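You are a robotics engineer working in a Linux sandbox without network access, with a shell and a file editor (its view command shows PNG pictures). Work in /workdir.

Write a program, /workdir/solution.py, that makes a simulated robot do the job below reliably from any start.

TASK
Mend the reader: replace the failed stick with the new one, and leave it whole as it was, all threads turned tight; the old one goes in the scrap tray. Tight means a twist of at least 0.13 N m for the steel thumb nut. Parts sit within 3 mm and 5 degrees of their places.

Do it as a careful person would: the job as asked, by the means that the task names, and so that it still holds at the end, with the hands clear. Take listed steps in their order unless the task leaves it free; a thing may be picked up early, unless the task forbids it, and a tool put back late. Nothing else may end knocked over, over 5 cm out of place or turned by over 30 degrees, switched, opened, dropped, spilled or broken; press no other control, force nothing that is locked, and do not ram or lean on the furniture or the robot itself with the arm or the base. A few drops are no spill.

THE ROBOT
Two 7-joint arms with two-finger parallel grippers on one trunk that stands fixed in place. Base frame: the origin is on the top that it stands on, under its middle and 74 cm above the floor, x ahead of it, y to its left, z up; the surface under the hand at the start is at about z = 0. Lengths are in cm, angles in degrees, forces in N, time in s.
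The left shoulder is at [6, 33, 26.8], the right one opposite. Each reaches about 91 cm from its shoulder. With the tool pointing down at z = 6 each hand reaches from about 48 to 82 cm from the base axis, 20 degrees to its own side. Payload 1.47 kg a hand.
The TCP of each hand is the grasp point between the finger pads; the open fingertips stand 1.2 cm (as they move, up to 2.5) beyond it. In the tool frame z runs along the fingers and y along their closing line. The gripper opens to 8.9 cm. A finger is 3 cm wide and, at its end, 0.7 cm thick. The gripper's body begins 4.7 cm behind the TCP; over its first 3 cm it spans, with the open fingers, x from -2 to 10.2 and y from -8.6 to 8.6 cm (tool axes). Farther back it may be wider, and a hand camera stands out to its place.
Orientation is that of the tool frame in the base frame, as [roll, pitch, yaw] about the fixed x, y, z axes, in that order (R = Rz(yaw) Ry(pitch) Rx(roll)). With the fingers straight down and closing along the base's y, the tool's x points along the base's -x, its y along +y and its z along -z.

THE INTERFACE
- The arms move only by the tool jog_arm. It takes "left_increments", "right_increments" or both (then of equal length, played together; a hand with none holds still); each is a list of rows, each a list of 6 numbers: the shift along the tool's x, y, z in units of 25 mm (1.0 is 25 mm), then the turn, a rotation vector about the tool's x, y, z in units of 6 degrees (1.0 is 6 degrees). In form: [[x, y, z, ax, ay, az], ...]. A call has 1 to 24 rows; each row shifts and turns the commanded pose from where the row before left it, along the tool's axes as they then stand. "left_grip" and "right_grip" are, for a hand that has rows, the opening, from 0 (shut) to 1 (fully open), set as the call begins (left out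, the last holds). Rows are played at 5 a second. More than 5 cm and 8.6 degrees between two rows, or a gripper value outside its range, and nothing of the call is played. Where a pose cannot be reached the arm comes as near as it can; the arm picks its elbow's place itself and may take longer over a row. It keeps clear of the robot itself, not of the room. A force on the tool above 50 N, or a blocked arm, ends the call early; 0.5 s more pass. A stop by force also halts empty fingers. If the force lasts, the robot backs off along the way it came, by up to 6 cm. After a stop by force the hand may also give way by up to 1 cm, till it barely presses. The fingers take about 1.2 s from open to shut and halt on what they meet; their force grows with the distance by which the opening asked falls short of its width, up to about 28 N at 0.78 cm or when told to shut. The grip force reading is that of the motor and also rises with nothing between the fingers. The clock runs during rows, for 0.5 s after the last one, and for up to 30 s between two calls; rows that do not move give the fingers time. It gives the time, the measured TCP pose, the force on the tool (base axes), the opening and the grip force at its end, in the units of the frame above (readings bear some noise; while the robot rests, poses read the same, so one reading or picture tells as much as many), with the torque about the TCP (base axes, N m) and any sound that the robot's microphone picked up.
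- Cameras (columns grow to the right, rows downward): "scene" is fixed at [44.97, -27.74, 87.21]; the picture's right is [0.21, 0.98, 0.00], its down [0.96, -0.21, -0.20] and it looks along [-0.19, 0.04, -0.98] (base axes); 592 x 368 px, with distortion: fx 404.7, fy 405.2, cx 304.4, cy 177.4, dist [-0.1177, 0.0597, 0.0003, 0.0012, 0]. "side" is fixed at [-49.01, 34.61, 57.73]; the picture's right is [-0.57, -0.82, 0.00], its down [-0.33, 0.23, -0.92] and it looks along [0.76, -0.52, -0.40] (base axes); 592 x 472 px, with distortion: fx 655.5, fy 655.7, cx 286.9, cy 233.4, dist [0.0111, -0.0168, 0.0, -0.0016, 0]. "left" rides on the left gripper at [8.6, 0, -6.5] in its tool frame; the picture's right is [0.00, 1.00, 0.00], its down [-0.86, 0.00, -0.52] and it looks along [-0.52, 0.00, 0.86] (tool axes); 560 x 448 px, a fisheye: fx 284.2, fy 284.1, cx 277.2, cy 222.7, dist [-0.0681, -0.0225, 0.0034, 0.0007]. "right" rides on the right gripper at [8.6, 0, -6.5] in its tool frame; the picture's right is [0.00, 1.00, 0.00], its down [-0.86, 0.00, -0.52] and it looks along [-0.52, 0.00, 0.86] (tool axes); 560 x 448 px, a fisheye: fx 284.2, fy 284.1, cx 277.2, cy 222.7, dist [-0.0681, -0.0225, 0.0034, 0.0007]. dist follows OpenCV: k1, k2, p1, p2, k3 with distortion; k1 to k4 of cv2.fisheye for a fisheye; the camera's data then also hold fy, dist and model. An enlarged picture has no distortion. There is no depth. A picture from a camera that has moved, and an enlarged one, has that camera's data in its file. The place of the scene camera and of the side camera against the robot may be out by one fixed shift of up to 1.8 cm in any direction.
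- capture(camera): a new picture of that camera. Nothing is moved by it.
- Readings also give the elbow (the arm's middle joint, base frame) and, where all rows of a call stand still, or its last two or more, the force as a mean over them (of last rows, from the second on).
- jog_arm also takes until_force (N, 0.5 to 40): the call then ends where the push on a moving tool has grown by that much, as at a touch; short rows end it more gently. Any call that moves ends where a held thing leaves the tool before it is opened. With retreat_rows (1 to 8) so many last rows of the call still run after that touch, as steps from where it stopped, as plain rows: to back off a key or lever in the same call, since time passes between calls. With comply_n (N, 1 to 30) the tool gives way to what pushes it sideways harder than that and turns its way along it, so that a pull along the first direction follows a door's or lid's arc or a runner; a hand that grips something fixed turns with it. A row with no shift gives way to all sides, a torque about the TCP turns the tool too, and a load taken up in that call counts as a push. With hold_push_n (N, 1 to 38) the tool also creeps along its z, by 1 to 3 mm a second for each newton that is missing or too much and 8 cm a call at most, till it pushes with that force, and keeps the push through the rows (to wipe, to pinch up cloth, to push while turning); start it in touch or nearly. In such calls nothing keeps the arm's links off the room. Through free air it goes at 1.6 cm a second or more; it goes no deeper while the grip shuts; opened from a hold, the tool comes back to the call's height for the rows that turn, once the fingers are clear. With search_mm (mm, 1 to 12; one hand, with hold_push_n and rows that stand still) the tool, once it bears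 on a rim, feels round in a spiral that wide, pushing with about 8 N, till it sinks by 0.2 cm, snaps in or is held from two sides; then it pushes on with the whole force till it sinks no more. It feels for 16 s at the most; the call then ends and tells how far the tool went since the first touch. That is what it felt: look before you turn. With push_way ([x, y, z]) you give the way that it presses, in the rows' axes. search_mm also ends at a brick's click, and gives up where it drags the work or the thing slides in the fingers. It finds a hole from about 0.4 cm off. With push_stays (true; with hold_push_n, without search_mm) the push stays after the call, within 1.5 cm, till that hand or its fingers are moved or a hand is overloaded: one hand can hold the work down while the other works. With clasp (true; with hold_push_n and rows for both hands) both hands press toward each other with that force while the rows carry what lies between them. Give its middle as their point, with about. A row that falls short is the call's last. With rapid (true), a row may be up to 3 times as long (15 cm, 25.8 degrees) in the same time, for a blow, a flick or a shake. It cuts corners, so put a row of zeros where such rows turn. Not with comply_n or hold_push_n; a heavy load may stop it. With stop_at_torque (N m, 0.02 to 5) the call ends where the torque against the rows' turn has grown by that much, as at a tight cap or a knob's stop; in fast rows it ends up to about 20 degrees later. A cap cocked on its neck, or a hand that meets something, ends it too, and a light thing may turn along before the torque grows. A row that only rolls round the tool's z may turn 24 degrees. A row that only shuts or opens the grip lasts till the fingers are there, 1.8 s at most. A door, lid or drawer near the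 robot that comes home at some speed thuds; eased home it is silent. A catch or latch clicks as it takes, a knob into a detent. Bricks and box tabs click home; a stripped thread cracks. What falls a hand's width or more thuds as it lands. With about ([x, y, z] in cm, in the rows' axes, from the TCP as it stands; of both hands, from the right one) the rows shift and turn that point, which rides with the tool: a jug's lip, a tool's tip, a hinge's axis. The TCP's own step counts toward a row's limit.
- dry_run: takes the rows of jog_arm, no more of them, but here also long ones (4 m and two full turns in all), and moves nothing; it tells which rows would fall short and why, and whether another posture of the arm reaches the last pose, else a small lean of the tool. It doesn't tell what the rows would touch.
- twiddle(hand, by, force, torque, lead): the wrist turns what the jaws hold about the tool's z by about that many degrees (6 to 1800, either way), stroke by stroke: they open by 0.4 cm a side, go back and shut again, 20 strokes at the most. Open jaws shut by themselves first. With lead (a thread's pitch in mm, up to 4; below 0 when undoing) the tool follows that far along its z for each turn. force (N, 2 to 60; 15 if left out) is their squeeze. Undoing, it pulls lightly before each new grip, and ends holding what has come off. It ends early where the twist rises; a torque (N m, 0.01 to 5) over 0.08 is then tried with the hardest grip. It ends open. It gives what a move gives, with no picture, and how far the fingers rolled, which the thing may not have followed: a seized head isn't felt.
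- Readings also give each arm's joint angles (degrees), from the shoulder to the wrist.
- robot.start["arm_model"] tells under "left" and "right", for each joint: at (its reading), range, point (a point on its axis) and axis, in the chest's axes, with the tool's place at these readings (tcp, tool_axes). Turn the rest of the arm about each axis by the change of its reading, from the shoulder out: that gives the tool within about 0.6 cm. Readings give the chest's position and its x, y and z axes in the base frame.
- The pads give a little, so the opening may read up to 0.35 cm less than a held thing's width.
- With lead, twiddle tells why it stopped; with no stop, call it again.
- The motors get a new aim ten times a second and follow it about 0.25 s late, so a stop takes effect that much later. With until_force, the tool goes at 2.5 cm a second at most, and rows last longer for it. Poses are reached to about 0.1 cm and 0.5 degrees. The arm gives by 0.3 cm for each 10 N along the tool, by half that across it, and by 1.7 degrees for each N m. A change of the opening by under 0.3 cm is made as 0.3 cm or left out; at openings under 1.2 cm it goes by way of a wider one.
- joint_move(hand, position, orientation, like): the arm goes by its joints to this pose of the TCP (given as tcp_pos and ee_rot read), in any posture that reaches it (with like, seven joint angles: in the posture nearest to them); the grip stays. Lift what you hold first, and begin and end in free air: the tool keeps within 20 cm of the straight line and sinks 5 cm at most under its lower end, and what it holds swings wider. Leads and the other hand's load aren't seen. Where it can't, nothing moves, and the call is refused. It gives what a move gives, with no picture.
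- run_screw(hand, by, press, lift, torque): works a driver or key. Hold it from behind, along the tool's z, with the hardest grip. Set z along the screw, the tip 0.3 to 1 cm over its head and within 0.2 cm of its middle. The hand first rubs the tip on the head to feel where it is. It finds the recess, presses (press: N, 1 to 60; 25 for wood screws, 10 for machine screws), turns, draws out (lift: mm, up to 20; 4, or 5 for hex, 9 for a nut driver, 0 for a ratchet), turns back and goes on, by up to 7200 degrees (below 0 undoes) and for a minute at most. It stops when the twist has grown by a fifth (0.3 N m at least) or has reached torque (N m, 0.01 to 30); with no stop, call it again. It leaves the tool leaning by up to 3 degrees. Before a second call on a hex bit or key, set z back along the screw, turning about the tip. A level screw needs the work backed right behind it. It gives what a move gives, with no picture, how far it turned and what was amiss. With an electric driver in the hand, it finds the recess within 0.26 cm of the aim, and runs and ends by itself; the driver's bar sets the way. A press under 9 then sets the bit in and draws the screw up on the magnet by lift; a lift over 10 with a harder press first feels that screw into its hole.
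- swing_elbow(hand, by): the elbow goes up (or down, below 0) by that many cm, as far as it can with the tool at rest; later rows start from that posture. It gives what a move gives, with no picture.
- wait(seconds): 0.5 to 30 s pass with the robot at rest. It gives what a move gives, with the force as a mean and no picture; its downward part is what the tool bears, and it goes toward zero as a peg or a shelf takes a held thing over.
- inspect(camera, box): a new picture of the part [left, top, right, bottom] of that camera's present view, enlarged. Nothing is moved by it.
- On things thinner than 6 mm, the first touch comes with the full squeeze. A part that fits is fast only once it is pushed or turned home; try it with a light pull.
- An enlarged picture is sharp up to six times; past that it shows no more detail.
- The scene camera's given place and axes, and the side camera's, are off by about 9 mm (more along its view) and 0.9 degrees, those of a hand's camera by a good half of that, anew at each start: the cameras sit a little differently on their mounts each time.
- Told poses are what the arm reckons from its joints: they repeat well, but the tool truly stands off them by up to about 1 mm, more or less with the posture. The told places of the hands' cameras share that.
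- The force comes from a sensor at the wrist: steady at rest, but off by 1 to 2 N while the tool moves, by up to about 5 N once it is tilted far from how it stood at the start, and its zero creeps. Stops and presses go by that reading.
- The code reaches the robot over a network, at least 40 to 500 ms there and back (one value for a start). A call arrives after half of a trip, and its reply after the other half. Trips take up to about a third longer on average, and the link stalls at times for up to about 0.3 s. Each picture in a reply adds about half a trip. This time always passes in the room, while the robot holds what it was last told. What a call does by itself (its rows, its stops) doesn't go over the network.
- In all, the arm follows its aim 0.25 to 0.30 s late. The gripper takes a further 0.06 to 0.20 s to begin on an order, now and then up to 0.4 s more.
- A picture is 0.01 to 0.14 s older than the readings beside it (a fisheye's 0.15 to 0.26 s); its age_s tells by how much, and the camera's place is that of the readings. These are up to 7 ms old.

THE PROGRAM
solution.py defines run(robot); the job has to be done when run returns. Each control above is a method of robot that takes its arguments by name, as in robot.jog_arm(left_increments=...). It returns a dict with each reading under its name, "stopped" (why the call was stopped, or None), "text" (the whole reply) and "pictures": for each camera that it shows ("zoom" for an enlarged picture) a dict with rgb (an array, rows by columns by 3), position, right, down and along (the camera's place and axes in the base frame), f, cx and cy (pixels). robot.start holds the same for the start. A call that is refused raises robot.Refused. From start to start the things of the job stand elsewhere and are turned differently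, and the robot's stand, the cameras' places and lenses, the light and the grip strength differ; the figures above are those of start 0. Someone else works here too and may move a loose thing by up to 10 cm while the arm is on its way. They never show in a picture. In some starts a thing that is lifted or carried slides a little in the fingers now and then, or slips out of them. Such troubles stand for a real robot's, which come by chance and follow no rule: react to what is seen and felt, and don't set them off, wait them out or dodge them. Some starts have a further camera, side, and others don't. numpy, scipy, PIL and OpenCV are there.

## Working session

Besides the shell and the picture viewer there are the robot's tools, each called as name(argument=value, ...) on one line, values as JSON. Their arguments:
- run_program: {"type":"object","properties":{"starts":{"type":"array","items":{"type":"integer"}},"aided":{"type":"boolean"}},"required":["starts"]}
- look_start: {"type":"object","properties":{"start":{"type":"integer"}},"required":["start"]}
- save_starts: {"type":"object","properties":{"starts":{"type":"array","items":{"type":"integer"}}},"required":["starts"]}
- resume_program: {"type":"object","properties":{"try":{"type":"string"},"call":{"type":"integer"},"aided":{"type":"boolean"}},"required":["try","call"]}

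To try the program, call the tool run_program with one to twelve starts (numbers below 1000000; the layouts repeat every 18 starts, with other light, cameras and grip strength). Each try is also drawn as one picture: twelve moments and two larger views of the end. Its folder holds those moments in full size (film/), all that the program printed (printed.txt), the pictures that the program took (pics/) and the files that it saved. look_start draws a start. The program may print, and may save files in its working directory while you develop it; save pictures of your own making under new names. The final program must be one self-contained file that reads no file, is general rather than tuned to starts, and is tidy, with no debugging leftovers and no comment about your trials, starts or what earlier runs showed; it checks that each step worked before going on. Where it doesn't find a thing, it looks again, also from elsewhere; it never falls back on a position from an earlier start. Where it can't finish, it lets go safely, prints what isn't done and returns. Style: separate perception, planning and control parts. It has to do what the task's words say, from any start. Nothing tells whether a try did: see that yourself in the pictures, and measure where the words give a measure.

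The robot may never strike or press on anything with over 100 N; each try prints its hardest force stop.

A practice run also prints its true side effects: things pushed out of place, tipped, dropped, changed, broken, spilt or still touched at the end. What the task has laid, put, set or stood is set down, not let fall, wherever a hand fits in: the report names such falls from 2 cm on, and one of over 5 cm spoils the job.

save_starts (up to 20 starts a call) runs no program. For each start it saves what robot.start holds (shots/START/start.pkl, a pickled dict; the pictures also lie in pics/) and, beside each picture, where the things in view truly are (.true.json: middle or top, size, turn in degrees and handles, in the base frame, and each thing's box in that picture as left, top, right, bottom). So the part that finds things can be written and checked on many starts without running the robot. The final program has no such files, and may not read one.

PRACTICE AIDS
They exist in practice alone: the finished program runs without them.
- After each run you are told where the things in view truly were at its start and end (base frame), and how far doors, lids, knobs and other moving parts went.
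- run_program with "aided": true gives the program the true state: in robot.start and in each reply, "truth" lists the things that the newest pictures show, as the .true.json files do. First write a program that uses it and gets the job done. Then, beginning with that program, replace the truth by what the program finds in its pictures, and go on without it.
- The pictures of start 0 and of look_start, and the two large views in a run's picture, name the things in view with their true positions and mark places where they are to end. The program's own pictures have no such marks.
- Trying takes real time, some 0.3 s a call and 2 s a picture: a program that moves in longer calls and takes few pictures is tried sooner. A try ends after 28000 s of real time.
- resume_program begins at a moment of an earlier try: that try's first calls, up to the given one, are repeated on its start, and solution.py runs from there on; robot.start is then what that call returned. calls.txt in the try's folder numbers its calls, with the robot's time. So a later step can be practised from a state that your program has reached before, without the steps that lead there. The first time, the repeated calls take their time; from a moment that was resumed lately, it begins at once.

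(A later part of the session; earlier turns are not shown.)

```bash
cd /workdir && cat src/43_scout.py src/46_handler.py
```

```text
class Scout(Mover):
    """Looks for things, moving the cameras where it must."""

    SURE, CLEAR = 0.52, 0.74    # the ratings from which a thing counts as seen, and as seen beyond doubt
    READER_SLACK = (0, 0, 0.15, 0.3, 0.3, 0)

    def __init__(self, robot):
        super().__init__(robot)
        self.overhead = Camera(robot, "scene", doubt=3.0)
        self.overhead_pose = self.overhead.first.pose
        self.fallen = {}    # the parts that lie anyhow, each with the views that showed it

    def view(self, arm, points=None):
        """A view from a hand, or from the overhead camera if there is no arm."""
        if arm is None:
            spheres = np.vstack([MAST[:-1]] + [each.chain.body(each.joints) for each in self.arms.values()])
            return self.overhead.view(self.overhead_pose, [Ball(ball[:3], ball[3] + 1.5) for ball in spheres], points)
        other = self.arms[other_hand(arm.name)]
        screens = [solid.grown(0.15) for solid in hand_solids(arm.pose, arm.opening)[:5]]
        if not other.at_rest:
            screens += [solid.grown(0.3) for solid in hand_solids(other.pose, other.opening)]
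        return arm.camera.view(arm.pose @ arm.mount, screens, points, arm.pose)

    def all_but(self, name):
        """The other things, made a little larger so that none, and so no twin, can be taken for this one."""
        return [solid.grown(0.15) for solid in self.world.solids(without=[name, *self.world.riders(name)])]

    def rate(self, arm, name, guess, focus=None):
        """Looks closely for a thing at about this pose."""
        shape, doubt = self.world.shape(name), (arm.camera if arm else self.overhead).doubt
        view = self.view(arm, frame_of(shape, guess, 1.3) if focus is None else around(focus, 6.5, 4.2, 1))
        slack = self.READER_SLACK if name == "reader" and arm else STILL
        if doubt:
            slack = (0, 0, doubt / 2, 1, 1, 0)
        ray = unit(place_of(guess) - view.eye)
        return best_of(identify(view, shape, shift(*depth * ray) @ guess, self.all_but(name), slack)
                       for depth in {0, -0.6 * doubt, 0.6 * doubt})

    def sightings(self, arm, name, middle, reach):
        """Searches a whole picture for a thing and rates the likeliest places."""
        shape = self.world.shape(name)
        for _, guess in search(self.view(arm), shape, middle, reach):
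            if self.world.knows(name):      # of the ways round that look alike, it is the nearest
                change = wrap(yaw_of(self.world.pose(name)) - yaw_of(guess))
                guess = guess @ turn(z=180 * (abs(change) > 90) if shape.repeat else change)
            yield self.rate(arm, name, guess)

    def note(self, name, sightings):
        """Takes the first clear sighting, or else the best one if that is good enough; gives its rating or 0."""
        best = Sighting(0.0, None)
        for sighting in sightings:
            best = best_of([best, sighting])
            if best.rating > self.CLEAR:
                break
        if best.rating < self.SURE:
            return 0.0
        self.world.put(name, best.pose)
        return best.rating

    def spot(self, arm, name, middle, reach):
        return self.note(name, self.sightings(arm, name, middle, reach))

    def tour(self, places, height):
        """Brings an empty hand over each of the places that one can reach; yields its arm and the place."""
        for place in places:
            with contextlib.suppress(Unreachable):
                yield self.hover_over(place, height), place

    def find(self, arm, name):
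        """Looks for a thing that is not where it was: nearby, from higher up, then all over the table."""
        last = self.world.pose(name)
        for height in (14, 22, 30):
            if arm.pose[2, 3] < height:
                arm.glide([lifted(arm.pose, height)])
            if self.spot(arm, name, place_of(last), 14):
                return
        if name in GRASPS and not arm.load:
            raise Dropped(f"the {name} is not where it was")
        self.discover(name)

    def discover(self, name):
        """Searches the table about the reader: from above, then with the hands where that left doubt."""
        self.clear_view()
        middle = place_of(self.world.pose("reader")) if self.world.knows("reader") else np.array([28.0, -14.0, 0.0])
        rating = self.spot(None, name, middle, 40)
        if rating < self.CLEAR:
            places = ([place_of(self.world.pose(name))] if rating else []) + self.floor.least_known(middle)
            if not any(self.spot(arm, name, place, 18) for arm, place in self.tour(places, 27)):
                raise Failure(f"the {name} is nowhere to be seen")
        self.world.put(name, levelled(self.world.pose(name)))

    def locate(self, arm, name, focus=None):
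        """Notes where a thing, with all that rides on it, is now; true if about where it was thought."""
        name = self.world.root(name)
        before = self.world.pose(name)
        if name in self.fallen:
            if not self.follow_fallen(arm, name):
                raise Dropped(f"the {name} is not where it fell")
        else:
            here = self.rate(arm, name, levelled(before), focus)
            if not self.note(name, itertools.chain([here], self.sightings(arm, name, place_of(before), 12))):
                self.find(arm, name)
                return False
        return near(name, before, self.world.pose(name), 1.3, 8)

    def refit(self, arm, name, spans):
        """Looks how a part sits in its place or in the fingers; tells whether it was seen there."""
        shape, guess = SHAPES[name], self.world.pose(name)
        view = self.view(arm, frame_of(shape, guess, 0.7))
        slack = (0.03, 0.03, 0.03, 0.3, 0.3, 0.3 * bool(shape.repeat))
        rating, pose = best_fit(view, shape, guess, spans, slack, self.world.solids(without=[name]))
        if rating > self.SURE:
            self.world.move(name, pose)
        return rating > self.SURE

    def rate_fallen(self, arm, name, guess, views=()):
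        """Looks closely for a part that lies anyhow, and fits it with the earlier views; gives all views too."""
        views = [*views, self.view(arm, frame_of(FALLEN_SHAPES[name], guess, 2.2))]
        return fit_fallen(views, FALLEN_SHAPES[name], guess, self.all_but(name), self.planner.random), views

    def follow_fallen(self, arm, name):
        """Adds a view to those of a fallen part; tells whether they all agree."""
        sighting, views = self.rate_fallen(arm, name, self.world.pose(name), self.fallen[name][:2])
        if sighting.rating > self.SURE:
            self.world.put(name, sighting.pose)
            self.fallen[name] = views
        return sighting.rating > self.SURE

    def find_fallen(self, name):
        """Looks for a part that lies anyhow, from all sides and then farther off, until two views agree on it."""
        grid, last = self.floor.grid, place_of(self.world.pose(name))
        for arm in self.arms.values():
            if arm.pose[2, 3] < 13:
                arm.glide([lifted(arm.pose, 13)], 1.5)
        tops = grid.grown(self.floor.terrain(self.world, without=[name]), SHAPES[name].radius + 1)
        offsets = np.vstack([[0, 0], polygon(0, 0, 6, 3), polygon(0, 0, 16, 6), polygon(0, 0, 30, 10)])
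        for arm, place in self.tour(last[:2] + offsets, 16):
            guesses = search_fallen(self.view(arm), name, place, 11, functools.partial(grid.read, tops))
            looks = [self.rate_fallen(arm, name, guess) for guess in guesses]
            sighting, views = max(looks, key=lambda look: look[0].rating, default=(Sighting(0.0, None), []))
            if sighting.rating > self.SURE:
                self.world.put(name, sighting.pose)
                self.fallen[name], azimuth = views, yaw_of(arm.pose)
                for side in (1, -1):
                    arm = self.hover_over(place_of(sighting.pose), 12, azimuth + side * np.array([70, 100, 130]))
                    if self.follow_fallen(arm, name):
                        return
        raise Failure(f"the {name} is nowhere to be seen")

    def map_table(self):
        self.clear_view()
        self.floor.forget()
        self.floor.update(self.view(None), self.world)

    def align_overhead(self):
        """Corrects the overhead camera's place by the reader, which the hands have measured."""
        self.clear_view()
        measured = self.world.pose("reader")
        if self.spot(None, "reader", place_of(measured), 6):
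            seen = flat(*place_of(self.world.pose("reader")), yaw_of(self.world.pose("reader")))
            if near("reader", measured, seen, 6, 3):
                self.overhead_pose, self.overhead.doubt = measured @ inverse(seen) @ self.overhead_pose, 0.0
        self.world.put("reader", measured)

    def calibrate(self, arm):
        """Finds how the hand's camera sits on the hand, from five views of the reader."""
        for _ in range(4):
            stations = self.planner.calibration_poses(arm.name, self.world.pose("reader"))
            self.travel(arm, raised(stations[0], 6), stations[0])
            if not self.spot(arm, "reader", place_of(self.world.pose("reader")), 7):
                self.find(arm, "reader")
                continue
            shape, pose = self.world.shape("reader"), self.world.pose("reader")
            views, poses = [], []
            for station in self.planner.calibration_poses(arm.name, pose):
                if not self.travel(arm, station):
                    continue
                view = self.view(arm, frame_of(shape, pose, 1.5))
                fit = fit_shape([view], shape, pose, (1.6, 1.6, 1.2, 0, 0, 2.5), (0, 0, 0, 1, 1, 0))
                if fit.found > self.SURE:
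                    views.append(view)
                    poses.append(fit.pose)
            if len(views) >= 4:
                mount, pose, miss = fit_mount(views, shape, poses, arm.mount)
                if miss < 0.9:
                    arm.mount, arm.camera.doubt = mount, 0.0
                    self.world.put("reader", pose)
                    return
        raise Failure(f"the {arm.name} camera could not be calibrated")


class Handler(Scout):
    """Takes parts, carries them and sets them down."""

    HOVER = 4.5     # how far over its work a hand stops to look
    TRIES = ((0, 0), (0, 0.1), (0, -0.1), (0.12, 0), (-0.12, 0))

    def __init__(self, robot):
        super().__init__(robot)
        self.parking = Parking(self.arms, self.world, self.floor)

    def goals(self, places, grasp):
        """The tool poses that put a part, held like this, in each place, and their costs."""
        poses = np.array([self.world.at(place) for place in places])
        return poses @ grasp, [place.cost for place in places] + 100 * ~clear_of_table(poses @ grasp, poses)

    def ways_to_hold(self, name, places):
        """The grasps of a part where it is: (spin of the part, grasp, cost)."""
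        world = self.world
        if name in self.fallen:
            options = fallen_grasps(name, world.pose(name), world.solids(without=[name]), self.planner.random)
            return [(spin, grasp, cost + self.goals(places, grasp)[1].min()) for spin, grasp, cost in options]
        free_yaw = not SHAPES[name].repeat and world.root(name) != "reader"
        return [(turn(z=yaw), *grasp) for yaw in range(0, 360, 30 if free_yaw else 360) for grasp in grasps_of(name)]

    def reach_for(self, name, places=(), swing=0.0, place_swing=0.0):
        """Brings an open hand over a part and measures it; gives the arm and the grasp.

        places: where the part may have to go next.
        """
        world = self.world
        for _ in range(5):
            options = self.ways_to_hold(name, places)
            hand, index = self.planner.choose_visit(
                [world.pose(name) @ spin @ grasp for spin, grasp, _ in options], swing=swing,
                goals=(lambda k: self.goals(places, options[k][1])) if places else None, goal_swing=place_swing,
                extra=np.array([cost for _, _, cost in options]))
            spin, grasp, _ = options[index]
            world.put(name, world.offset(name) @ spin, world.parent(name))
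            arm, tool = self.use(hand), world.pose(name) @ grasp
            arm.grip(GRASPS[name].opening)
            focus = world.pose(name) if world.root(name) == "reader" else None
            if self.travel(arm, raised(tool, self.HOVER), tool, swing) and self.locate(arm, name, focus):
                return arm, grasp
        raise Unreachable(f"no hand gets over the {name}")

    def come_down(self, arm, tool, way=UP):
        """Brings the fingers round a part, from that side; tells whether they got there freely."""
        above = shift(*2.4 * unit(way - way @ tool[:3, 1] * tool[:3, 1])) @ tool
        if arm.feel(above, 6, 0.5):
            return False
        arm.settle(above)
        arm.zero_force()
        return not arm.feel(tool, 5, 0.4) and arm.is_at(tool, 0.25) or arm.is_at(tool, 0.12)

    def close_on(self, arm, grasp):
        """Shuts the fingers hard; tells whether they hold something of the grasp's width."""
        arm.grip(grasp.width - 1)
        return abs(arm.opening - grasp.width) < 0.25

    def attach(self, arm, name, tool):
        """Notes that the fingers shut on the part at this tool pose, which centred and squared it."""
        held = inverse(tool) @ self.world.pose(name)
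        square = turn(y=np.degrees(np.arctan2(held[0, 2], held[2, 2]))) @ turn(z=0 if held[1, 1] > 0 else 180)
        self.world.put(name, shift(held[0, 3], 0, held[2, 3]) @ square, arm.name)

    def release(self, arm, place):
        name = arm.load
        self.world.put(name, place.offset, place.parent)
        self.fallen.pop(name, None)
        arm.grip(GRASPS[name].opening)
        arm.rise(self.HOVER)

    def take(self, name, places, place_swing=0.0):
        """Picks a part up; gives the arm that has it."""
        world = self.world
        for _ in range(4):
            arm, grasp = self.reach_for(name, places, place_swing=place_swing)
            parent, offset = world.parent(name), world.offset(name)
            if self.come_down(arm, world.pose(name) @ grasp) and self.close_on(arm, GRASPS[name]):
                tool = arm.pose
                self.attach(arm, name, tool)
                arm.feel(raised(tool, 2.2), 9, 0.25)
                if arm.push[2] > -4:    # more would be the reader, caught on the part
                    return arm
                arm.feel(tool, 8, 0.3)
                world.put(name, offset, parent)
            arm.grip(GRASPS[name].opening)
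            arm.rise(self.HOVER)
        raise Failure(f"the {name} could not be picked up")

    def carry_to(self, arm, places, swing=0.0):
        """Carries the load over one of its places, measures both and gives that place."""
        world, name = self.world, arm.load
        long_part = SHAPES[name].radius > 6
        for _ in range(5):
            tools, costs = self.goals(places, inverse(world.offset(name)))
            index = self.planner.choose_goal(arm.name, tools, costs, swing)
            place, hover = places[index], raised(tools[index], 3.0)
            if place.parent and long_part:      # it would hide its place
                sides = np.array([hover @ shift(y=aside) for aside in (-7, 7)])
                hover = sides[self.planner.choose_goal(arm.name, sides)]
                hover = lifted(hover, self.planner.clear_height(arm.name, hover[None]))
            focus = world.at(place) if place.parent == "reader" and not long_part else None
            arrived = self.travel(arm, hover, tools[index], swing)
            if arrived and (place.parent is None or self.locate(arm, place.parent, focus)):
                self.check_load(arm)
                return place
        raise Unreachable(f"the hand does not get over the place for the {name}")

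    def check_load(self, arm):
        """Measures how the load sits in the fingers, in which it may have slid."""
        for spans in ((0.4, 0, 0.3, 0, 5, 0), (1.2, 0, 0.8, 0, 16, 0)):
            if self.refit(arm, arm.load, spans):
                return

    def tool_for(self, arm, pose):
        return pose @ inverse(self.world.offset(arm.load))

    def height_over(self, arm, pose):
        return self.world.pose(arm.load)[2, 3] - pose[2, 3]

    def set_down(self, arm, pose):
        """Lowers the load to this pose, or until the fingers touch just short of it; tells whether it went."""
        droop = -carry(self.tool_for(arm, pose), finger_points(arm.opening))[:, 2].min()
        pose = raised(pose, max(droop, 0))
        tool = self.tool_for(arm, pose)
        arm.settle(raised(tool, self.height_over(arm, pose)))
        if not arm.feel(raised(tool, 0.5), 5, 0.4):
            arm.feel(raised(tool, -0.4), 3.5, 0.1)
        return self.height_over(arm, pose) < 0.35

    def thread_on(self, arm, pose, depth):
        """Starts the load on studs or in a hole that it meets so far above this pose."""
        for x, y in self.TRIES:
            tool = self.tool_for(arm, pose @ shift(x, y))
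            arm.move(raised(tool, self.height_over(arm, pose)), raised(tool, depth + 0.35), pace=1.5)
            arm.settle(raised(tool, depth + 0.35))
            arm.zero_force()
            for wiggled in (False, True):
                if wiggled:
                    arm.wiggle()
                arm.feel(raised(arm.aim, depth - 0.5 - self.height_over(arm, pose)), 4.5, 0.09)
                if self.height_over(arm, pose) < depth - 0.3:
                    return True
            arm.rise(0.5)
        return False

    def slide_on(self, arm, pose, depth):
        """Starts the load like that and lowers it all the way; tells whether it is down."""
        if not self.thread_on(arm, pose, depth):
            return False
        arm.feel(raised(arm.aim, -self.height_over(arm, pose) - 0.1), 7, 0.12)
        return self.height_over(arm, pose) < 0.18

    def put_aside(self, arm, pose):
        """Lowers the load to one of its refuges; tells whether it went."""
        if arm.load != "plug" or lean_of(pose) > 45:
            return self.set_down(arm, pose)
        self.slide_on(arm, pose, PIN_LENGTH)
        return self.height_over(arm, pose) < PIN_LENGTH - 0.3

    def refuges(self, name):
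        """Where a part can wait.  The plug can't stand on its pin, so it is stood in the bore of a nut."""
        if name == "plug":
            places = [Place(nut, flat(0, 0, NUT_HEIGHT, yaw)) for nut in NUTS for yaw in range(0, 360, 45)]
        else:
            places = self.parking.places(name)
        if name in self.fallen and name in LYING:   # if one grasp can't right it, it is laid where the next one can
            spots = [place.offset for place in self.parking.places(name, 40)]
            costs = self.planner.ease_of([spot @ shift(-2, 0, 2.5) @ pointing_down(0, -60) for spot in spots])
            places += [Place(None, spots[k] @ rest, 4 + costs[k])
                       for k in np.argsort(costs)[:8] for rest in LYING[name]]
        return places

    def move_part(self, name, places, lower, swing=0.0):
        """One try to put a part, which a hand may have already, in one of its places."""
        arm = self.arms.get(self.world.parent(name)) or self.take(name, places, swing)
        place = self.carry_to(arm, places, swing)
        if lower(arm, self.world.at(place)):
            self.release(arm, place)
            return self.confirm(arm, name)
        arm.rise(2.5)
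        if place.parent is None:
            self.floor.block(carry(place.offset, SHAPES[name].corners()))
        return False

    def transfer(self, name, places=None, lower=None, swing=0.0):
        """Puts a part in one of its places, or aside if none is given.

        A part that fell, or that no hand brings there in one go, is first put aside.
        lower: brings an arm's load down to a pose and tells whether it went.
        """
        detour = False
        for _ in range(9):
            try:
                if places is None or detour or name in self.fallen:
                    detour = not self.move_part(name, self.refuges(name), self.put_aside)
                    if places is None and not detour:
                        return
                elif self.move_part(name, places, lower, swing):
                    return
            except Dropped as drop:
                print(f"Trouble: {drop}; looking for it.")
                self.find_fallen(name)
            except Unreachable as trouble:
                print(f"Trouble: {trouble}; trying another way.")
                detour = True
        raise Failure(f"the {name} does not go into its place")

    def confirm(self, arm, name):
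        """Looks whether a part that was let go stands in its place; if not, it counts as fallen."""
        world = self.world
        place = Place(world.parent(name), world.offset(name))
        if place.parent:
            self.locate(arm, name, world.pose(name) if place.parent == "reader" else None)
        limits = (1.0, 8) if place.parent in (None, "tray") else (0.35, 4)
        spans = (0.5, 0.3, 0.2, 0, 2, 0) if "stick" in name else (0.5, 0.5, 0, 0, 0, 3 * bool(SHAPES[name].repeat))
        upright = lean_of(world.pose(name)) < 45
        if not (upright and self.refit(arm, name, spans) and near(name, world.at(place), world.pose(name), *limits)):
            self.find_fallen(name)
            if not (upright and near(name, world.at(place), world.pose(name), *limits)):
                return False
            del self.fallen[name]
            world.put(name, inverse(world.at(Place(place.parent, UPRIGHT))) @ world.pose(name), place.parent)
        if place.parent and SHAPES[name].repeat < 360:      # it is centred by its bore or pin
            world.put(name, place.offset, place.parent)
        return True
```

```bash
cd /workdir && cat src/50_job.py
```

```text
# ======================================================================================
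# The job
# ======================================================================================

class Job(Handler):
    SWING = 23.5        # how far the jaws may roll to each side beside the hood
    TIGHT, JUST_TIGHT = 0.22, 0.17      # N m, the second for jaws that slip; the task asks for 0.13 at least
    PLUG_HOLDS, STICK_HOLDS = (36, 38, 40), (25, 32, 36)    # how hard the reader is held down, from try to try

    def __init__(self, robot):
        super().__init__(robot)
        self.seats = dict(SEATS)

    def steps(self):
        first, second = NUTS
        return [("find the reader, the new stick and the tray", self.survey),
                ("undo the first nut", lambda: self.unscrew(first)),
                ("put the first nut aside", lambda: self.transfer(first)),
                ("undo the second nut", lambda: self.unscrew(second)),
                ("put the second nut aside", lambda: self.transfer(second)),
                ("take the hood off", lambda: self.transfer("hood")),
                ("take the heat sink off", lambda: self.transfer("heat sink")),
                ("look into the reader", self.look_inside),
                ("pull the plug", self.pull_plug),
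                ("draw the old stick from its socket", self.unseat_stick),
                ("put the old stick in the tray", self.scrap_stick),
                ("lay the new stick in", self.lay_stick),
                ("push the new stick home", self.seat_stick),
                ("push the plug in", self.fit_plug),
                ("put the heat sink on", lambda: self.fit_cover("heat sink")),
                ("put the hood on", lambda: self.fit_cover("hood")),
                ("put the first nut on", lambda: self.fit_nut(first)),
                ("tighten the first nut", lambda: self.tighten(first)),
                ("put the second nut on", lambda: self.fit_nut(second)),
                ("tighten the second nut", lambda: self.tighten(second)),
                ("check the work", self.check)]

    def seat(self, name):
        return self.world.pose("reader") @ self.seats[name]

    # ---- finding things

    def survey(self):
        world = self.world
        for name in SEATS:
            if name != "new stick":
                world.put(name, SEATS[name], "reader")
        self.discover("reader")
        self.map_table()
        for hand in HANDS[::-1]:
            self.calibrate(self.use(hand))
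        self.align_overhead()
        self.discover("tray")
        self.discover("new stick")
        self.map_table()

    def look_over(self, name):
        """Looks at a thing from straight above; gives the arm that did."""
        for _ in range(4):
            pose = self.world.pose(name)
            arm = self.hover_over(place_of(pose), 12, yaw_of(pose) + np.arange(0, 360, 45))
            if self.locate(arm, name):
                return arm
        raise Failure(f"the {name} does not stay where it is seen")

    def look_inside(self):
        """Only the open reader shows at which end its socket is."""
        before = self.world.pose("reader")
        self.look_over("reader")
        if apart(before, self.world.pose("reader"))[1] > 90:
            for name in ("heat sink", "hood", *NUTS):
                self.seats[name] = turn(z=180) @ self.seats[name]

    # ---- nuts

    def grab_nut(self, nut, way):
        """Puts open jaws round a nut, rolled back for a stroke; gives the arm and that pose."""
        for _ in range(3):
            arm, grasp = self.reach_for(nut, swing=self.SWING)
            start = self.seat(nut) @ grasp @ turn(z=-way * self.SWING)
            if self.come_down(arm, start):
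                return arm, start
            arm.rise(self.HOVER)
        raise Failure(f"the fingers can't get round the {nut}")

    def stroke(self, arm, way, firm, **options):
        """Shuts the jaws and rolls them through one stroke, a firm one slowly; way 1 tightens and -1 undoes."""
        rows, squeeze = (12, 1.0) if firm else (2, 0.4)
        roll = [0, 0, 0, 0, 0, way * 2 * self.SWING / rows]
        stopped = arm.jog([STILL] + [roll] * rows, NUT_GRASP.width - squeeze, **options)
        if abs(arm.opening - NUT_GRASP.width) > 0.3:
            raise Failure("the nut is not between the fingers")
        return stopped

    def swing_back(self, arm, start):
        roll = np.clip(between(arm.aim, start)[5] / 2, -24, 24)
        arm.jog([STILL] + [[0, 0, 0, 0, 0, roll]] * 2, NUT_GRASP.width + 0.6)

    def unscrew(self, nut):
        arm, start = self.grab_nut(nut, -1)
        for count in range(1, 80):
            self.stroke(arm, -1, firm=count <= 2)
            if count >= 42 and count % 3 == 0 and self.light_pull(arm) < 1.6:
                arm.grip(NUT_GRASP.opening)
                arm.rise(self.HOVER)
                self.world.put(nut, raised(self.seats[nut], THREAD_LENGTH), "reader")
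                return
            self.swing_back(arm, start)
        raise Failure(f"the {nut} does not come off its thread")

    @staticmethod
    def light_pull(arm):
        """Pulls lightly at what the jaws hold and lets it down again; gives the force that it withstood."""
        rest, lift = arm.force, arm.step_along(UP, 0.13)
        arm.jog([lift, lift, STILL, STILL])
        pull = rest[2] - arm.force[2]
        arm.jog([-lift, -lift])
        return pull

    def fit_nut(self, nut):
        place = Place("reader", raised(self.seats[nut], THREAD_LENGTH))
        self.transfer(nut, [place], functools.partial(self.slide_on, depth=STUD_TOP - place.offset[2, 3]),
                      self.SWING)

    def run_down(self, arm, start):
        """Turns a nut until two strokes in a row have ended at the full twist; tells whether they did."""
        stops = 0
        for count in range(70):
            twist = self.TIGHT if count < 56 else self.JUST_TIGHT
            stopped = self.stroke(arm, 1, firm=stops > 0 or count >= 40, stop_at_torque=twist)
            stops = stops + 1 if stopped and "torque" in stopped else 0
            if stops == 2:
                return True
            self.swing_back(arm, start)
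        return False

    def tighten(self, nut):
        for _ in range(3):
            arm, start = self.grab_nut(nut, 1)
            tight = self.run_down(arm, start)
            arm.grip(NUT_GRASP.opening)
            arm.rise(self.HOVER)
            self.world.put(nut, self.seats[nut], "reader")
            self.locate(arm, nut, self.seat(nut))
            seen = self.refit(arm, nut, (0, 0, 0.7, 0, 0, 0))
            if tight and seen and near(nut, self.seat(nut), self.world.pose(nut), 0.25, 4):
                return
        raise Failure(f"the {nut} does not come tight on the hood")

    # ---- covers

    def fit_cover(self, name):
        place = Place("reader", self.seats[name])
        self.transfer(name, [place], functools.partial(self.slide_on, depth=STUD_TOP - place.offset[2, 3]))

    # ---- work with two hands

    def take_places(self, holds, works):
        """Brings one hand near a hold on the reader and the other near its work on it.

        Gives the holding arm, its tool pose, the working arm and its pose in the reader's frame.
        """
        world = self.world
        for _ in range(4):
            hand, *chosen = self.planner.choose_pair(*[[(world.pose("reader") @ pose, *rest) for pose, *rest in options]
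                                                       for options in (holds, works)])
            holder, worker = self.use(hand), self.arms[other_hand(hand)]
            hold, work = holds[chosen[0]], works[chosen[1]]
            if self.stand_by(holder, *hold[:2]):
                tool = world.pose("reader") @ hold[0]
                if self.stand_by(worker, *work[:2]):
                    return holder, tool, worker, work[0]
            self.stand_back(holder, worker)
        raise Failure("the hands do not get to their places at the reader")

    def stand_by(self, arm, pose, opening):
        tool = self.world.pose("reader") @ pose
        arm.grip(opening)
        return self.travel(arm, tool @ shift(z=-5.5), tool) and self.locate(arm, "reader")

    def stand_back(self, holder, worker):
        """Draws the free hands back along their fingers, and sends the holding one away."""
        for arm in (worker, holder):
            if not arm.at_rest and not arm.load:
                arm.move(arm.pose @ shift(z=-8), pace=1.5)
        self.rest(holder)

    def join_in(self, worker, work, grasp):
        """Grips with the second hand once the first has its hold; tells whether that went well."""
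        if not self.locate(worker, "reader", self.world.pose("reader") @ work):
            return False
        tool = self.world.pose("reader") @ work
        return self.come_down(worker, tool, -tool[:3, 2]) and self.close_on(worker, grasp)

    @staticmethod
    def press_down(arm, tool, force):
        """Leans shut fingers on the reader until they bear this force."""
        if arm.feel(raised(tool, 0.7), 6, 0.5):
            return False
        arm.zero_force()
        arm.feel(raised(tool, -0.4), 4, 0.15)
        return arm.is_at(tool, 0.4) and arm.bear(force)

    def pull_plug(self):
        grasp = GRASPS["plug"]
        works = [(SEATS["plug"] @ turn(z=yaw) @ pose, grasp.opening, cost + abs(yaw) / 40)
                 for yaw in (0, -25, 25) for pose, cost in grasps_of("plug")]
        for force in self.PLUG_HOLDS:
            holder, hold, worker, work = self.take_places(stick_presses(), works)
            to_socket = self.world.pose("reader")[:3, 0]    # a press away from it would unseat the stick
            if self.press_down(holder, hold, force * UP - 3 * to_socket) and self.join_in(worker, work, grasp):
                tool = worker.pose
                if worker.urge(UP, 0.6 * force + 5, 1.2):
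                    worker.feel(raised(tool, 1.6), 8, 0.2)
                is_out = worker.push[2] > -3.5 and abs(worker.opening - grasp.width) < 0.25
                worker.ease()
                if is_out:
                    self.attach(worker, "plug", tool)
            holder.ease()
            if not worker.load:
                worker.grip(grasp.opening)
            self.stand_back(holder, worker)
            if worker.load:
                return self.transfer("plug")
        raise Failure("the plug does not come out")

    def fit_plug(self):
        """Stands the plug in its hole and presses it home; without a click it has to withstand a light pull."""
        places = [Place("reader", raised(SEATS["plug"], PLUG_PROUD) @ turn(z=yaw), abs(yaw) / 40)
                  for yaw in (0, -20, 20)]
        for _ in range(3):
            self.transfer("plug", places, functools.partial(self.slide_on, depth=PIN_LENGTH - PLUG_PROUD))
            if self.press_plug() or self.plug_holds():
                return self.world.put("plug", SEATS["plug"], "reader")
        raise Failure("the plug does not go home")

    def press_plug(self):
        """Presses on the plug with shut fingers; tells whether it clicked."""
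        poses, _, costs = map(np.array, zip(*plug_presses()))
        for _ in range(4):
            hand, index = self.planner.choose_visit(self.world.pose("reader") @ poses, extra=costs)
            arm = self.use(hand)
            if self.stand_by(arm, poses[index], 0.0):
                self.press_down(arm, self.world.pose("reader") @ poses[index], 39 * UP)
                clicked = bool(arm.heard)
                arm.ease()
                arm.rise(self.HOVER)
                return clicked
        return False

    def plug_holds(self):
        arm, grasp = self.reach_for("plug")
        holds = (self.come_down(arm, self.world.pose("plug") @ grasp) and self.close_on(arm, GRASPS["plug"])
                 and self.light_pull(arm) > 2.5)
        arm.grip(GRASPS["plug"].opening)
        arm.rise(self.HOVER)
        return holds

    def slide_stick(self, name, way, travel, force):
        """Pushes (way 1) or pulls (-1) the stick in the bay while the other hand holds the reader down."""
        works = [(self.world.offset(name) @ shift(-0.1) @ pose, STICK_GRASP.opening, cost)
                 for pose, cost in grasps_of(name)]
        holder, hold, worker, work = self.take_places(plate_presses(), works)
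        if self.press_down(holder, hold, force * UP) and self.join_in(worker, work, STICK_GRASP):
            tool, along = worker.pose, way * self.world.pose("reader")[:3, 0]
            if way > 0:
                worker.bear(4 * UP)
            if worker.urge(along, force + 3, travel) and way < 0:
                worker.ease()
                worker.feel(shift(*travel * along) @ tool, 4, 0.1)
            worker.ease()
        worker.grip(STICK_GRASP.opening)
        holder.ease()
        self.stand_back(holder, worker)
        self.measure_stick(worker, name)

    def measure_stick(self, arm, name):
        """How far the stick lies behind its seat."""
        seat = self.seats[name]
        self.world.put(name, seat @ shift(-STICK_TRAVEL / 2), "reader")
        self.locate(arm, "reader")
        if not self.refit(arm, name, (0.7, 0.15, 0, 0, 0, 1.5)):
            raise Failure(f"the {name} is not in the bay")
        self.locate(arm, "reader")

    def stick_gap(self, name):
        return self.seats[name][0, 3] - self.world.offset(name)[0, 3]

    def unseat_stick(self):
        self.measure_stick(self.look_over("reader"), "old stick")
        for force in self.STICK_HOLDS:
            self.slide_stick("old stick", -1, max(STICK_TRAVEL - self.stick_gap("old stick"), 0.1), force)
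            if self.stick_gap("old stick") > STICK_TRAVEL - 0.14:
                return
        raise Failure("the old stick does not leave its socket")

    def seat_stick(self):
        for force in self.STICK_HOLDS:
            self.slide_stick("new stick", 1, self.stick_gap("new stick") + 0.6, force)
            if self.stick_gap("new stick") < 0.12:
                self.world.put("new stick", self.seats["new stick"], "reader")
                return
        raise Failure("the new stick does not go home")

    # ---- sticks

    def scrap_stick(self):
        places = [Place("tray", flat(x, 0, TRAY_FLOOR, yaw) @ shift(0.28), abs(x) / 2)
                  for x in (0, -1.2, 1.2) for yaw in (0, 180)]
        self.transfer("old stick", places, self.set_down)

    def lay_stick(self):
        place = Place("reader", SEATS["new stick"] @ shift(-STICK_TRAVEL - 0.04))
        self.transfer("new stick", [place], functools.partial(self.slide_on, depth=0.45))

    # ---- the end

    def check(self):
        """A last look at the whole reader; then the hands go away."""
        self.look_over("reader")
        self.clear_view()

    def let_go(self):
        """Sets down what is still held, if need be where the hand is, and takes the hands away."""
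        for arm in sorted(self.arms.values(), key=lambda arm: bool(arm.load)):
            with contextlib.suppress(Failure):
                if arm.load:
                    self.transfer(arm.load)
            with contextlib.suppress(Failure):
                if arm.load:
                    arm.feel(raised(arm.pose, -arm.pose[2, 3]), 4, 0.4)
                    self.release(arm, Place(None, self.world.pose(arm.load)))
                elif not arm.at_rest:
                    arm.ease()
                    arm.grip(arm.opening + 1.2)
                    arm.glide([arm.pose @ shift(z=-8)], 1.0)
        with contextlib.suppress(Failure):
            self.clear_view()


def run(robot):
    job = Job(robot)
    steps = job.steps()
    for index, (label, step) in enumerate(steps):
        try:
            step()
        except Failure as trouble:
            print(f"Could not {label}: {trouble}.")
            job.let_go()
            print("Not done: " + "; ".join(label for label, _ in steps[index:]) + ".")
            return
    print("The reader is mended.")
```

```bash
cd /workdir && cat dev/tail.py; cat dev/lg.sh dev/ev.sh; cat dev/t_gaps.py
```

```text
# ---------------------------------------------------------------- DEV TAIL (not in the final build)
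import os, pickle, json, time, traceback
np.set_printoptions(precision=2, suppress=True, linewidth=200)
_LOG = None; _R = None; _print = print
TRUE = {"reader": "reader base", "hood": "fan hood", "heat sink": "heat sink", "plug": "retaining plug", "old stick": "failed stick",
        "new stick": "new stick", "tray": "scrap tray", "first nut": "steel thumb nut", "second nut": "steel thumb nut"}
MIDDLE = {"reader": (0, 0, 1.95), "hood": (0, 0, 1.2), "heat sink": (0, 0, .85), "plug": (0, 0, .22), "old stick": (-.28, 0, .4),
          "new stick": (-.28, 0, .4), "tray": (0, 0, 1.1), "first nut": (0, 0, .55), "second nut": (0, 0, .55)}
def log(*a):
    _LOG.write(f'{_R.n:4d} {_R.t:6.1f} ' + ' '.join(str(x) for x in a) + '\n'); _LOG.flush()
def print(*a):
    _print(f'[{_R.n} {_R.t:.0f}s]', *a); log('PRINT', *a)
def vs_truth(name, pose):
    T = [t for t in (_R.truth or []) if t['name'] == TRUE[name] and 'centre' in t]
    if not T: return ''
    c = carry(pose, MIDDLE[name]); t = min(T, key=lambda t: np.linalg.norm(c - t['centre']))
    dy = wrap(2 * (yaw_of(pose) - t['yaw'] + 90 * ('stick' in name))) / 2
    return f"ERR {c - t['centre']} yaw {dy:.1f} tilt {t['tilt']}"
class Proxy:
    def __init__(s, robot):
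        s.robot, s.Refused, s.n, s.t, s.truth, s.last = robot, robot.Refused, 0, robot.start['time_s'], robot.start.get('truth'), dict(robot.start)
        s.start = robot.start
    def __getattr__(s, name):
        def call(**k):
            s.n += 1
            try: r = getattr(s.robot, name)(**k)
            except s.Refused as e:
                log('REFUSED', name, e); raise
            s.t = r.get('time_s', s.t); s.truth = r.get('truth') or s.truth
            s.last.update({a: b for a, b in r.items() if a not in ('pictures', 'truth')})
            hands = [h for h in HANDS if h + '_increments' in k or k.get('hand') == h]
            for h in hands:
                rows = np.array(k.get(h + '_increments', [[0] * 6])) * Arm.ROW_UNITS
                opts = {a: (round(b * 8.9, 2) if a.endswith('grip') else b) for a, b in k.items() if not a.endswith('increments') and a not in ('hand', 'position', 'orientation', 'like', 'push_way')}
                log(' ', name[:5], h[0], len(rows), rows.sum(0), *[f'{a.split("_")[-1]}={b}' for a, b in opts.items()], '->', r[h + '_tcp_pos'], r[h + '_ee_rot'], 'F', r[h + '_force'], 'T', r[h + '_wrist_torque'], 'w', r[h + '_grip_width'],
                    ('q ' + str(np.round(r[h + '_joint angles']).astype(int)) if np.abs(rows[:, :3]).sum() > 5 or name == 'joint_move' else ''), ('HEARD ' + str(r['heard'])) if r.get('heard') else '', ('STOP ' + r['stopped'][:110]) if r.get('stopped') else '')
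            if not hands and name == 'wait': log('  wait', *[(r[h + '_force'], r[h + '_wrist_torque']) for h in HANDS], r.get('heard') or '')
            elif not hands and r.get('heard'): log('  HEARD', r['heard'])
            return r
        return call
def overlay(view, shape, pose, tag, others=()):
    o = Outline(view, shape, pose, 3, others); im = np.ascontiguousarray(view.rgb[:, :, ::-1])
    if len(o.points):
        e, s = o.nearest_edges(np.zeros(len(o.points)), 1.5); tol = max(1., .03 * view.scale(place_of(pose)))
        for p, ee, ss in zip(o.pixels, e, s):
            cv2.circle(im, tuple(int(v) for v in p * 16), 18, (0, 255, 0) if abs(ee) < tol and ss > .35 else (0, 0, 255), -1, cv2.LINE_AA, 4)
    cv2.putText(im, f'{_R.n} {tag}', (3, 16), 0, .55, (0, 255, 255), 2)
    cv2.imwrite(f'o_{_R.n:04d}.jpg', im)
_views = {}
def _keep(view, **k):
    pickle.dump(dict(lens=view.lens, png=cv2.imencode('.png', view.rgb)[1], pose=view.pose, tool=view.tool, truth=_R.truth, places=dict(_JOB.world.places),
                     screens=[(s.normals, s.offsets) for s in view.screens if isinstance(s, Solid)], **k), open(f'v_{_R.n:04d}.pkl', 'wb'))
_view = Scout.view
def _v(self, arm, points=None):
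    v = _views['last'] = _view(self, arm, points); return v
Scout.view = _v
_rate = Scout.rate
def _r(self, arm, name, guess, focus=None):
    rating, pose = _rate(self, arm, name, guess, focus)
    log('RATE', name, arm and arm.name, f'{rating:.2f}', place_of(pose), f'yaw {yaw_of(pose):.1f}', 'moved', between(guess, pose), vs_truth(name, pose))
    overlay(_views['last'], self.world.shape(name), pose, f'{name} {rating:.2f}', self.world.solids(without=[name, *self.world.riders(name)]))
    _keep(_views['last'], kind='rate', name=name, guess=guess, result=pose)
    return Sighting(rating, pose)
Scout.rate = _r
_refit = Scout.refit
def _f(self, arm, name, spans):
    before = self.world.pose(name); ok = _refit(self, arm, name, spans); pose = self.world.pose(name); fit = _views['fit']
    log('REFIT', name, 'on', self.world.parent(name), ok, f'rating {fit.found:.2f}', 'moved', between(before, fit.pose), vs_truth(name, fit.pose))
    overlay(_views['last'], SHAPES[name], fit.pose, f'refit {name} {fit.found:.2f}', self.world.solids(without=[name]))
    _keep(_views['last'], kind='refit', name=name, guess=before, result=fit.pose, spans=spans)
    return ok
Scout.refit = _f
_rate_fallen = Scout.rate_fallen
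def _rf(self, arm, name, guess, views=()):
    t = time.process_time(); (rating, pose), vs = _rate_fallen(self, arm, name, guess, views)
    log('FALLEN', name, arm.name, len(vs), f'{rating:.2f}', place_of(pose), f'yaw {yaw_of(pose):.1f} lean {lean_of(pose):.1f}', 'moved', between(guess, pose), vs_truth(name, pose), f'cpu {time.process_time() - t:.1f}')
    overlay(_views['last'], FALLEN_SHAPES[name], pose, f'fallen {name} {rating:.2f}', self.world.solids(without=[name]))
    _keep(_views['last'], kind='fallen', name=name, guess=guess, result=pose)
    return Sighting(rating, pose), vs
Scout.rate_fallen = _rf
_search_fallen = search_fallen
def search_fallen(view, name, middle, reach, height_at):
    _keep(view, kind='search', name=name, middle=middle, reach=reach); r = _search_fallen(view, name, middle, reach, height_at)
    log('SEARCH_FALLEN', name, middle, [place_of(p) for p in r], [t for t in _R.truth or [] if t['name'] == TRUE[name]]); return r
_jog = Arm.jog; _carries = collections.Counter(); _armed = {}
def _j(self, steps, opening=None, **options):
    if self.load and self.load in _armed and len(steps) > 5:
        share = _armed.pop(self.load); k = max(2, int(share * len(steps))); _jog(self, steps[:k]); log('INJECT DROP', self.load, place_of(self.world.pose(self.load)))
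        w = GRASPS[self.load].width
        for width in (w + 1.6, w + 1.6, w - 1):
            self.call('jog_arm', **{self.name + '_increments': [[0] * 6], self.name + '_grip': width / 8.9})
        self.track(self.aim, 'the held thing left the tool'); return 'left'
    return _jog(self, steps, opening, **options)
Arm.jog = _j
_carry_to = Handler.carry_to
def _c(self, arm, places, swing=0.0):
    _carries[arm.load] += 1
    for item in str(_CFG.get('drop', '')).split(','):
        f = item.split(':')
        if len(f) == 4 and os.getcwd().endswith('start' + f[0]) and f[1] == arm.load and int(f[2]) == _carries[arm.load]: _armed[arm.load] = float(f[3])
    return _carry_to(self, arm, places, swing)
Handler.carry_to = _c
_best_fit = best_fit
def best_fit(*a, **k):
    r = _best_fit(*a, **k); _views['fit'] = Fit(r[1], 0, r[0]); return r
_fit_mount = fit_mount
def fit_mount(views, shape, poses, mount):
    r = _fit_mount(views, shape, poses, mount)
    log('MOUNT', len(views), between(mount, r[0]), f'miss {r[2]:.2f}', place_of(r[1]), yaw_of(r[1]).round(2), vs_truth('reader', r[1])); return r
def _trace(cls, name, show=lambda a, r: ''):
    f = getattr(cls, name)
    def g(self, *a, **k):
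        t = time.process_time()
        try: r = f(self, *a, **k)
        except Failure as e:
            log('FAIL in', name, e); raise
        log(name.upper(), show(a, r), f'cpu {time.process_time() - t:.1f}'); return r
    setattr(cls, name, g)
_trace(Planner, 'route', lambda a, r: (a[0], place_of(a[1]), f'top {max(p[2, 3] for p in r[0]):.1f} cost {r[1]:.1f}'))
_trace(Planner, 'approach', lambda a, r: (r[1].round(), f'{r[2]:.1f}'))
_trace(Planner, 'choose_visit', lambda a, r: r); _trace(Planner, 'choose_pair', lambda a, r: r)
for _n in ('come_down', 'close_on', 'set_down', 'thread_on', 'slide_on', 'confirm', 'move_part'): _trace(Handler, _n, lambda a, r: r)
for _n in ('run_down', 'join_in', 'press_plug', 'plug_holds'): _trace(Job, _n, lambda a, r: r)
_trace(Mover, 'travel', lambda a, r: r or 'BLOCKED')
for _n in ('find', 'discover', 'find_fallen'): _trace(Scout, _n, lambda a, r: a[-1])
_trace(Scout, 'locate', lambda a, r: r or 'MOVED')
for _n in ('urge', 'bear'): _trace(Arm, _n, lambda a, r: (r, [(h, x.push) for h, x in _JOB.arms.items() if not x.at_rest]))
def _floor_png(job):
    f = job.floor; im = np.zeros((*f.grid.shape, 3), np.uint8); im[f.known] = 90; im[f.clutter] = (0, 0, 200)
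    im[..., 1] = np.maximum(im[..., 1], np.clip(f.terrain(job.world) * 25, 0, 255)); cv2.imwrite('floor.png', im.transpose(1, 0, 2))
def _state(job):
    return dict(places=dict(job.world.places), floor={k: getattr(job.floor, k) for k in ('known', 'clutter', 'heights')}, n=_R.n, t=_R.t, last=dict(_R.last), aims={h: a.aim for h, a in job.arms.items()},
                arms={h: (a.mount, a.at_rest) for h, a in job.arms.items()}, extra={k: v for k, v in job.__dict__.items() if k not in ('world', 'floor', 'arms', 'planner', 'parking', 'overhead', 'robot', 'fallen')})
_Job = Job
class Job(_Job):
    def __init__(self, robot):
        global _JOB
        _JOB = self; super().__init__(robot); self.first_step = 0
        if _STATE:
            self.world.places.update(_STATE['places']); self.floor.__dict__.update(_STATE['floor']); self.__dict__.update(_STATE['extra'])
            for h, a in self.arms.items():
                a.mount, a.at_rest = _STATE['arms'][h]; a.camera.doubt = self.overhead.doubt = 0; a.read(_STATE['last']); a.aim = _STATE.get('aims', {}).get(h, a.pose)
            self.first_step = _CFG['step']
    def steps(self):
        def wrapped(i, label, step):
            def go():
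                pickle.dump(_state(self), open(f'state_{i:02d}.pkl', 'wb')); log('=====', i, label); _print(f'== {i} [{_R.n} {_R.t:.0f}s] {label}')
                if i >= _CFG.get('stop', 99): raise SystemExit
                if i == _CFG.get('probe_step', self.first_step) and _CFG.get('probe') and os.getcwd().endswith(str(_CFG.get('probe_start', ''))):
                    exec(open(_CFG['probe']).read(), globals(), {'job': self, 'robot': _R})
                step(); _floor_png(self)
            return go
        return [(label, wrapped(i, label, step)) for i, (label, step) in enumerate(super().steps())][self.first_step:]
    def let_go(self):
        log(traceback.format_exc())
        if not _CFG.get('no_let_go'): super().let_go()
_run = run
def run(robot):
    global _LOG, _R, _STATE, _CFG
    _CFG = CONFIG; _LOG = open('log.txt', 'w'); _R = Proxy(robot); _STATE = None
    if robot.start['time_s'] > 0:
        d = '/workdir/runs/' + _CFG['run']; _R.start = pickle.load(open(d + '/start.pkl', 'rb')); _STATE = pickle.load(open(f"{d}/state_{_CFG['step']:02d}.pkl", 'rb')); _R.n = _STATE['n']; _R.last = dict(_STATE['last'])
        assert abs(_STATE['t'] - robot.start['time_s']) < 1, (_STATE['t'], robot.start['time_s'])
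    pickle.dump(dict(_R.start), open('start.pkl', 'wb')); t = time.time()
    try: _run(_R)
    except SystemExit: pass
    except Exception: log(traceback.format_exc()); _print(traceback.format_exc()[-1500:])
    _print(f'END calls {_R.n} sim {_R.t:.0f} real {time.time() - t:.0f} cpu {time.process_time():.0f}')
#!/bin/bash
# lg.sh RUN [FROM TO]  compact log
f=$(ls -d /workdir/runs/$1*|head -1)/log.txt
awk -v a=${2:-0} -v b=${3:-99999} '($1+0>=a && $1+0<=b && $2+0>0) || (b==99999 && $2+0==0 && NR>3)' $f | sed -e 's/np.int64//g; s/array//g; s/  */ /g; s/\[ /[/g; s/ \]/]/g; s/jog_a //; s/stopped in row/row/; s/: the force on the tool changed by as much as was asked.*/ touch/; s/ cpu 0\.[0-9]//; s/-0\.\([] ]\)/0\1/g; s/0\.\([] ]\)/0\1/g' | cut -c1-230
#!/bin/bash
# ev.sh RUN [FROM TO] events only
/workdir/dev/lg.sh "$@" | grep -v -E '^ ?[0-9]+ [0-9.]+ ([lr] [0-9]+ \[|wait|ROUTE|APPROACH|CHOOSE_VISIT|COME_DOWN True|CLOSE_ON True|LOCATE True|CONFIRM True|MOVE_PART True|JOIN_IN True|TRAVEL True)' 
exec(open('/workdir/dev/offline.py').read())
import re
names=['col']*3+['up%d'%i for i in range(5)]+['fore%d'%i for i in range(8)]+['wr%d'%i for i in range(4)]+['hand%d'%i for i in range(5)]
def gap(a,b):
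    d=np.linalg.norm(a[:,None,:3]-b[None,:,:3],axis=2)-a[:,None,3]-b[None,:,3]; i,j=np.unravel_index(d.argmin(),d.shape); return d[i,j],i,j
rows=[]
for run in sys.argv[1:]:
  for d in sorted(glob.glob(f'/workdir/runs/{run}*')):
    try: st=pickle.load(open(d+'/start.pkl','rb'))
    except Exception: continue
    ch={h[0]:Chain(st['arm_model'][h],st['chest position']) for h in HANDS}
    q={h[0]:np.array(st[h+'_joint angles']) for h in HANDS}; pose={}
    for l in open(d+'/log.txt'):
        m=re.match(r'\s*(\d+)\s+([\d.]+)\s+(jog_a|joint) ([lr]) (\d+) \[(.*?)\].*-> \[(.*?)\] \[(.*?)\]',l)
        if not m: continue
        h=m[4]; P=shift(*eval(m[7])); P[:3,:3]=Rotation.from_euler('xyz',eval(m[8]),degrees=True).as_matrix()
        s=np.array(m[6].split(),float); short=0
        if h in pose and m[3]=='jog_a' and np.abs(s[3:]).max()<25 and 'STOP' not in l: short=np.linalg.norm(s[:3])-np.linalg.norm(place_of(P)-place_of(pose[h]))
        pose[h]=P
        mq=re.search(r' q \[(.*?)\]',l)
        if not mq: continue
        q[h]=np.array(mq[1].split(),float); o='r' if h=='l' else 'l'
        A=ch[h].body(q[h]); B=ch[o].body(q[o])
        gm=gap(A[3:],MAST); go=gap(A[3:],B); gs=gap(A[16:],A[:8])
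        rows.append((d.split('/')[-1],m[1],h,short,gm,go,gs,q[h],place_of(P)))
for r in rows:
    if r[3]>1.2 or min(r[4][0],r[5][0],r[6][0])<3:
        print(r[0],r[1],r[2],f'short {r[3]:5.1f}',f'mast {r[4][0]:5.1f} {names[3+r[4][1]]}-{r[4][2]}',f'other {r[5][0]:5.1f} {names[3+r[5][1]]}-{names[r[5][2]]}',f'self {r[6][0]:5.1f} {names[16+r[6][1]]}-{names[r[6][2]]}',r[7].astype(int),r[8].round(0))
```

```bash
cd /workdir && python3 dev/t_gaps.py 034_start49 | tail -30; cat runs/034_start49/printed.txt | tail -20; grep -n "===== 11" runs/034_start49/log.txt
```

```text
034_start49 374 r short   0.0 mast  14.4 hand1-1 other   2.0 hand1-hand1 self   7.6 wr0-up0 [ 64  -9 -14 163  66  20  66] [26. -6.  6.]
034_start49 426 l short  -0.1 mast  13.2 hand1-1 other   2.2 hand4-hand4 self  24.7 wr1-up3 [ 88   5 -25 136   3  40 162] [26. -5. 10.]
034_start49 428 r short   0.0 mast  19.7 up1-6 other   1.2 hand4-hand4 self   7.2 wr0-up0 [ 42  -9 -12 164  65  29  50] [ 29. -13.   5.]
034_start49 449 l short  -0.0 mast  13.8 hand1-1 other   2.5 hand1-hand4 self  24.7 wr1-up3 [ 86   0 -23 136   0  44 164] [25. -5. 12.]
034_start49 488 l short   0.0 mast  12.0 fore5-9 other   2.8 hand0-col self  31.8 wr1-up4 [ 80  31   0 102   0  47  20] [ 15. -24.   7.]
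034_start49 535 l short   6.3 mast  12.2 fore5-10 other   2.6 hand1-col self  32.1 wr1-up4 [ 81  27  -1 100   0  53  19] [ 15. -24.  11.]
== 0 [0 0s] find the reader, the new stick and the tray
== 1 [62 136s] undo the first nut
== 2 [172 349s] put the first nut aside
== 3 [188 379s] undo the second nut
== 4 [298 582s] put the second nut aside
== 5 [317 625s] take the hood off
== 6 [339 691s] take the heat sink off
== 7 [356 730s] look into the reader
== 8 [360 738s] pull the plug
== 9 [409 854s] draw the old stick from its socket
== 10 [456 954s] put the old stick in the tray
== 11 [486 1014s] lay the new stick in
[532 1078s] Could not lay the new stick in: the new stick could not be picked up.
[538 1095s] Not done: lay the new stick in; push the new stick home; push the plug in; put the heat sink on; put the hood on; put the first nut on; tighten the first nut; put the second nut on; tighten the second nut; check the work.
END calls 538 sim 1095 real 1245 cpu 49
724: 486 1013.5 ===== 11 lay the new stick in
```

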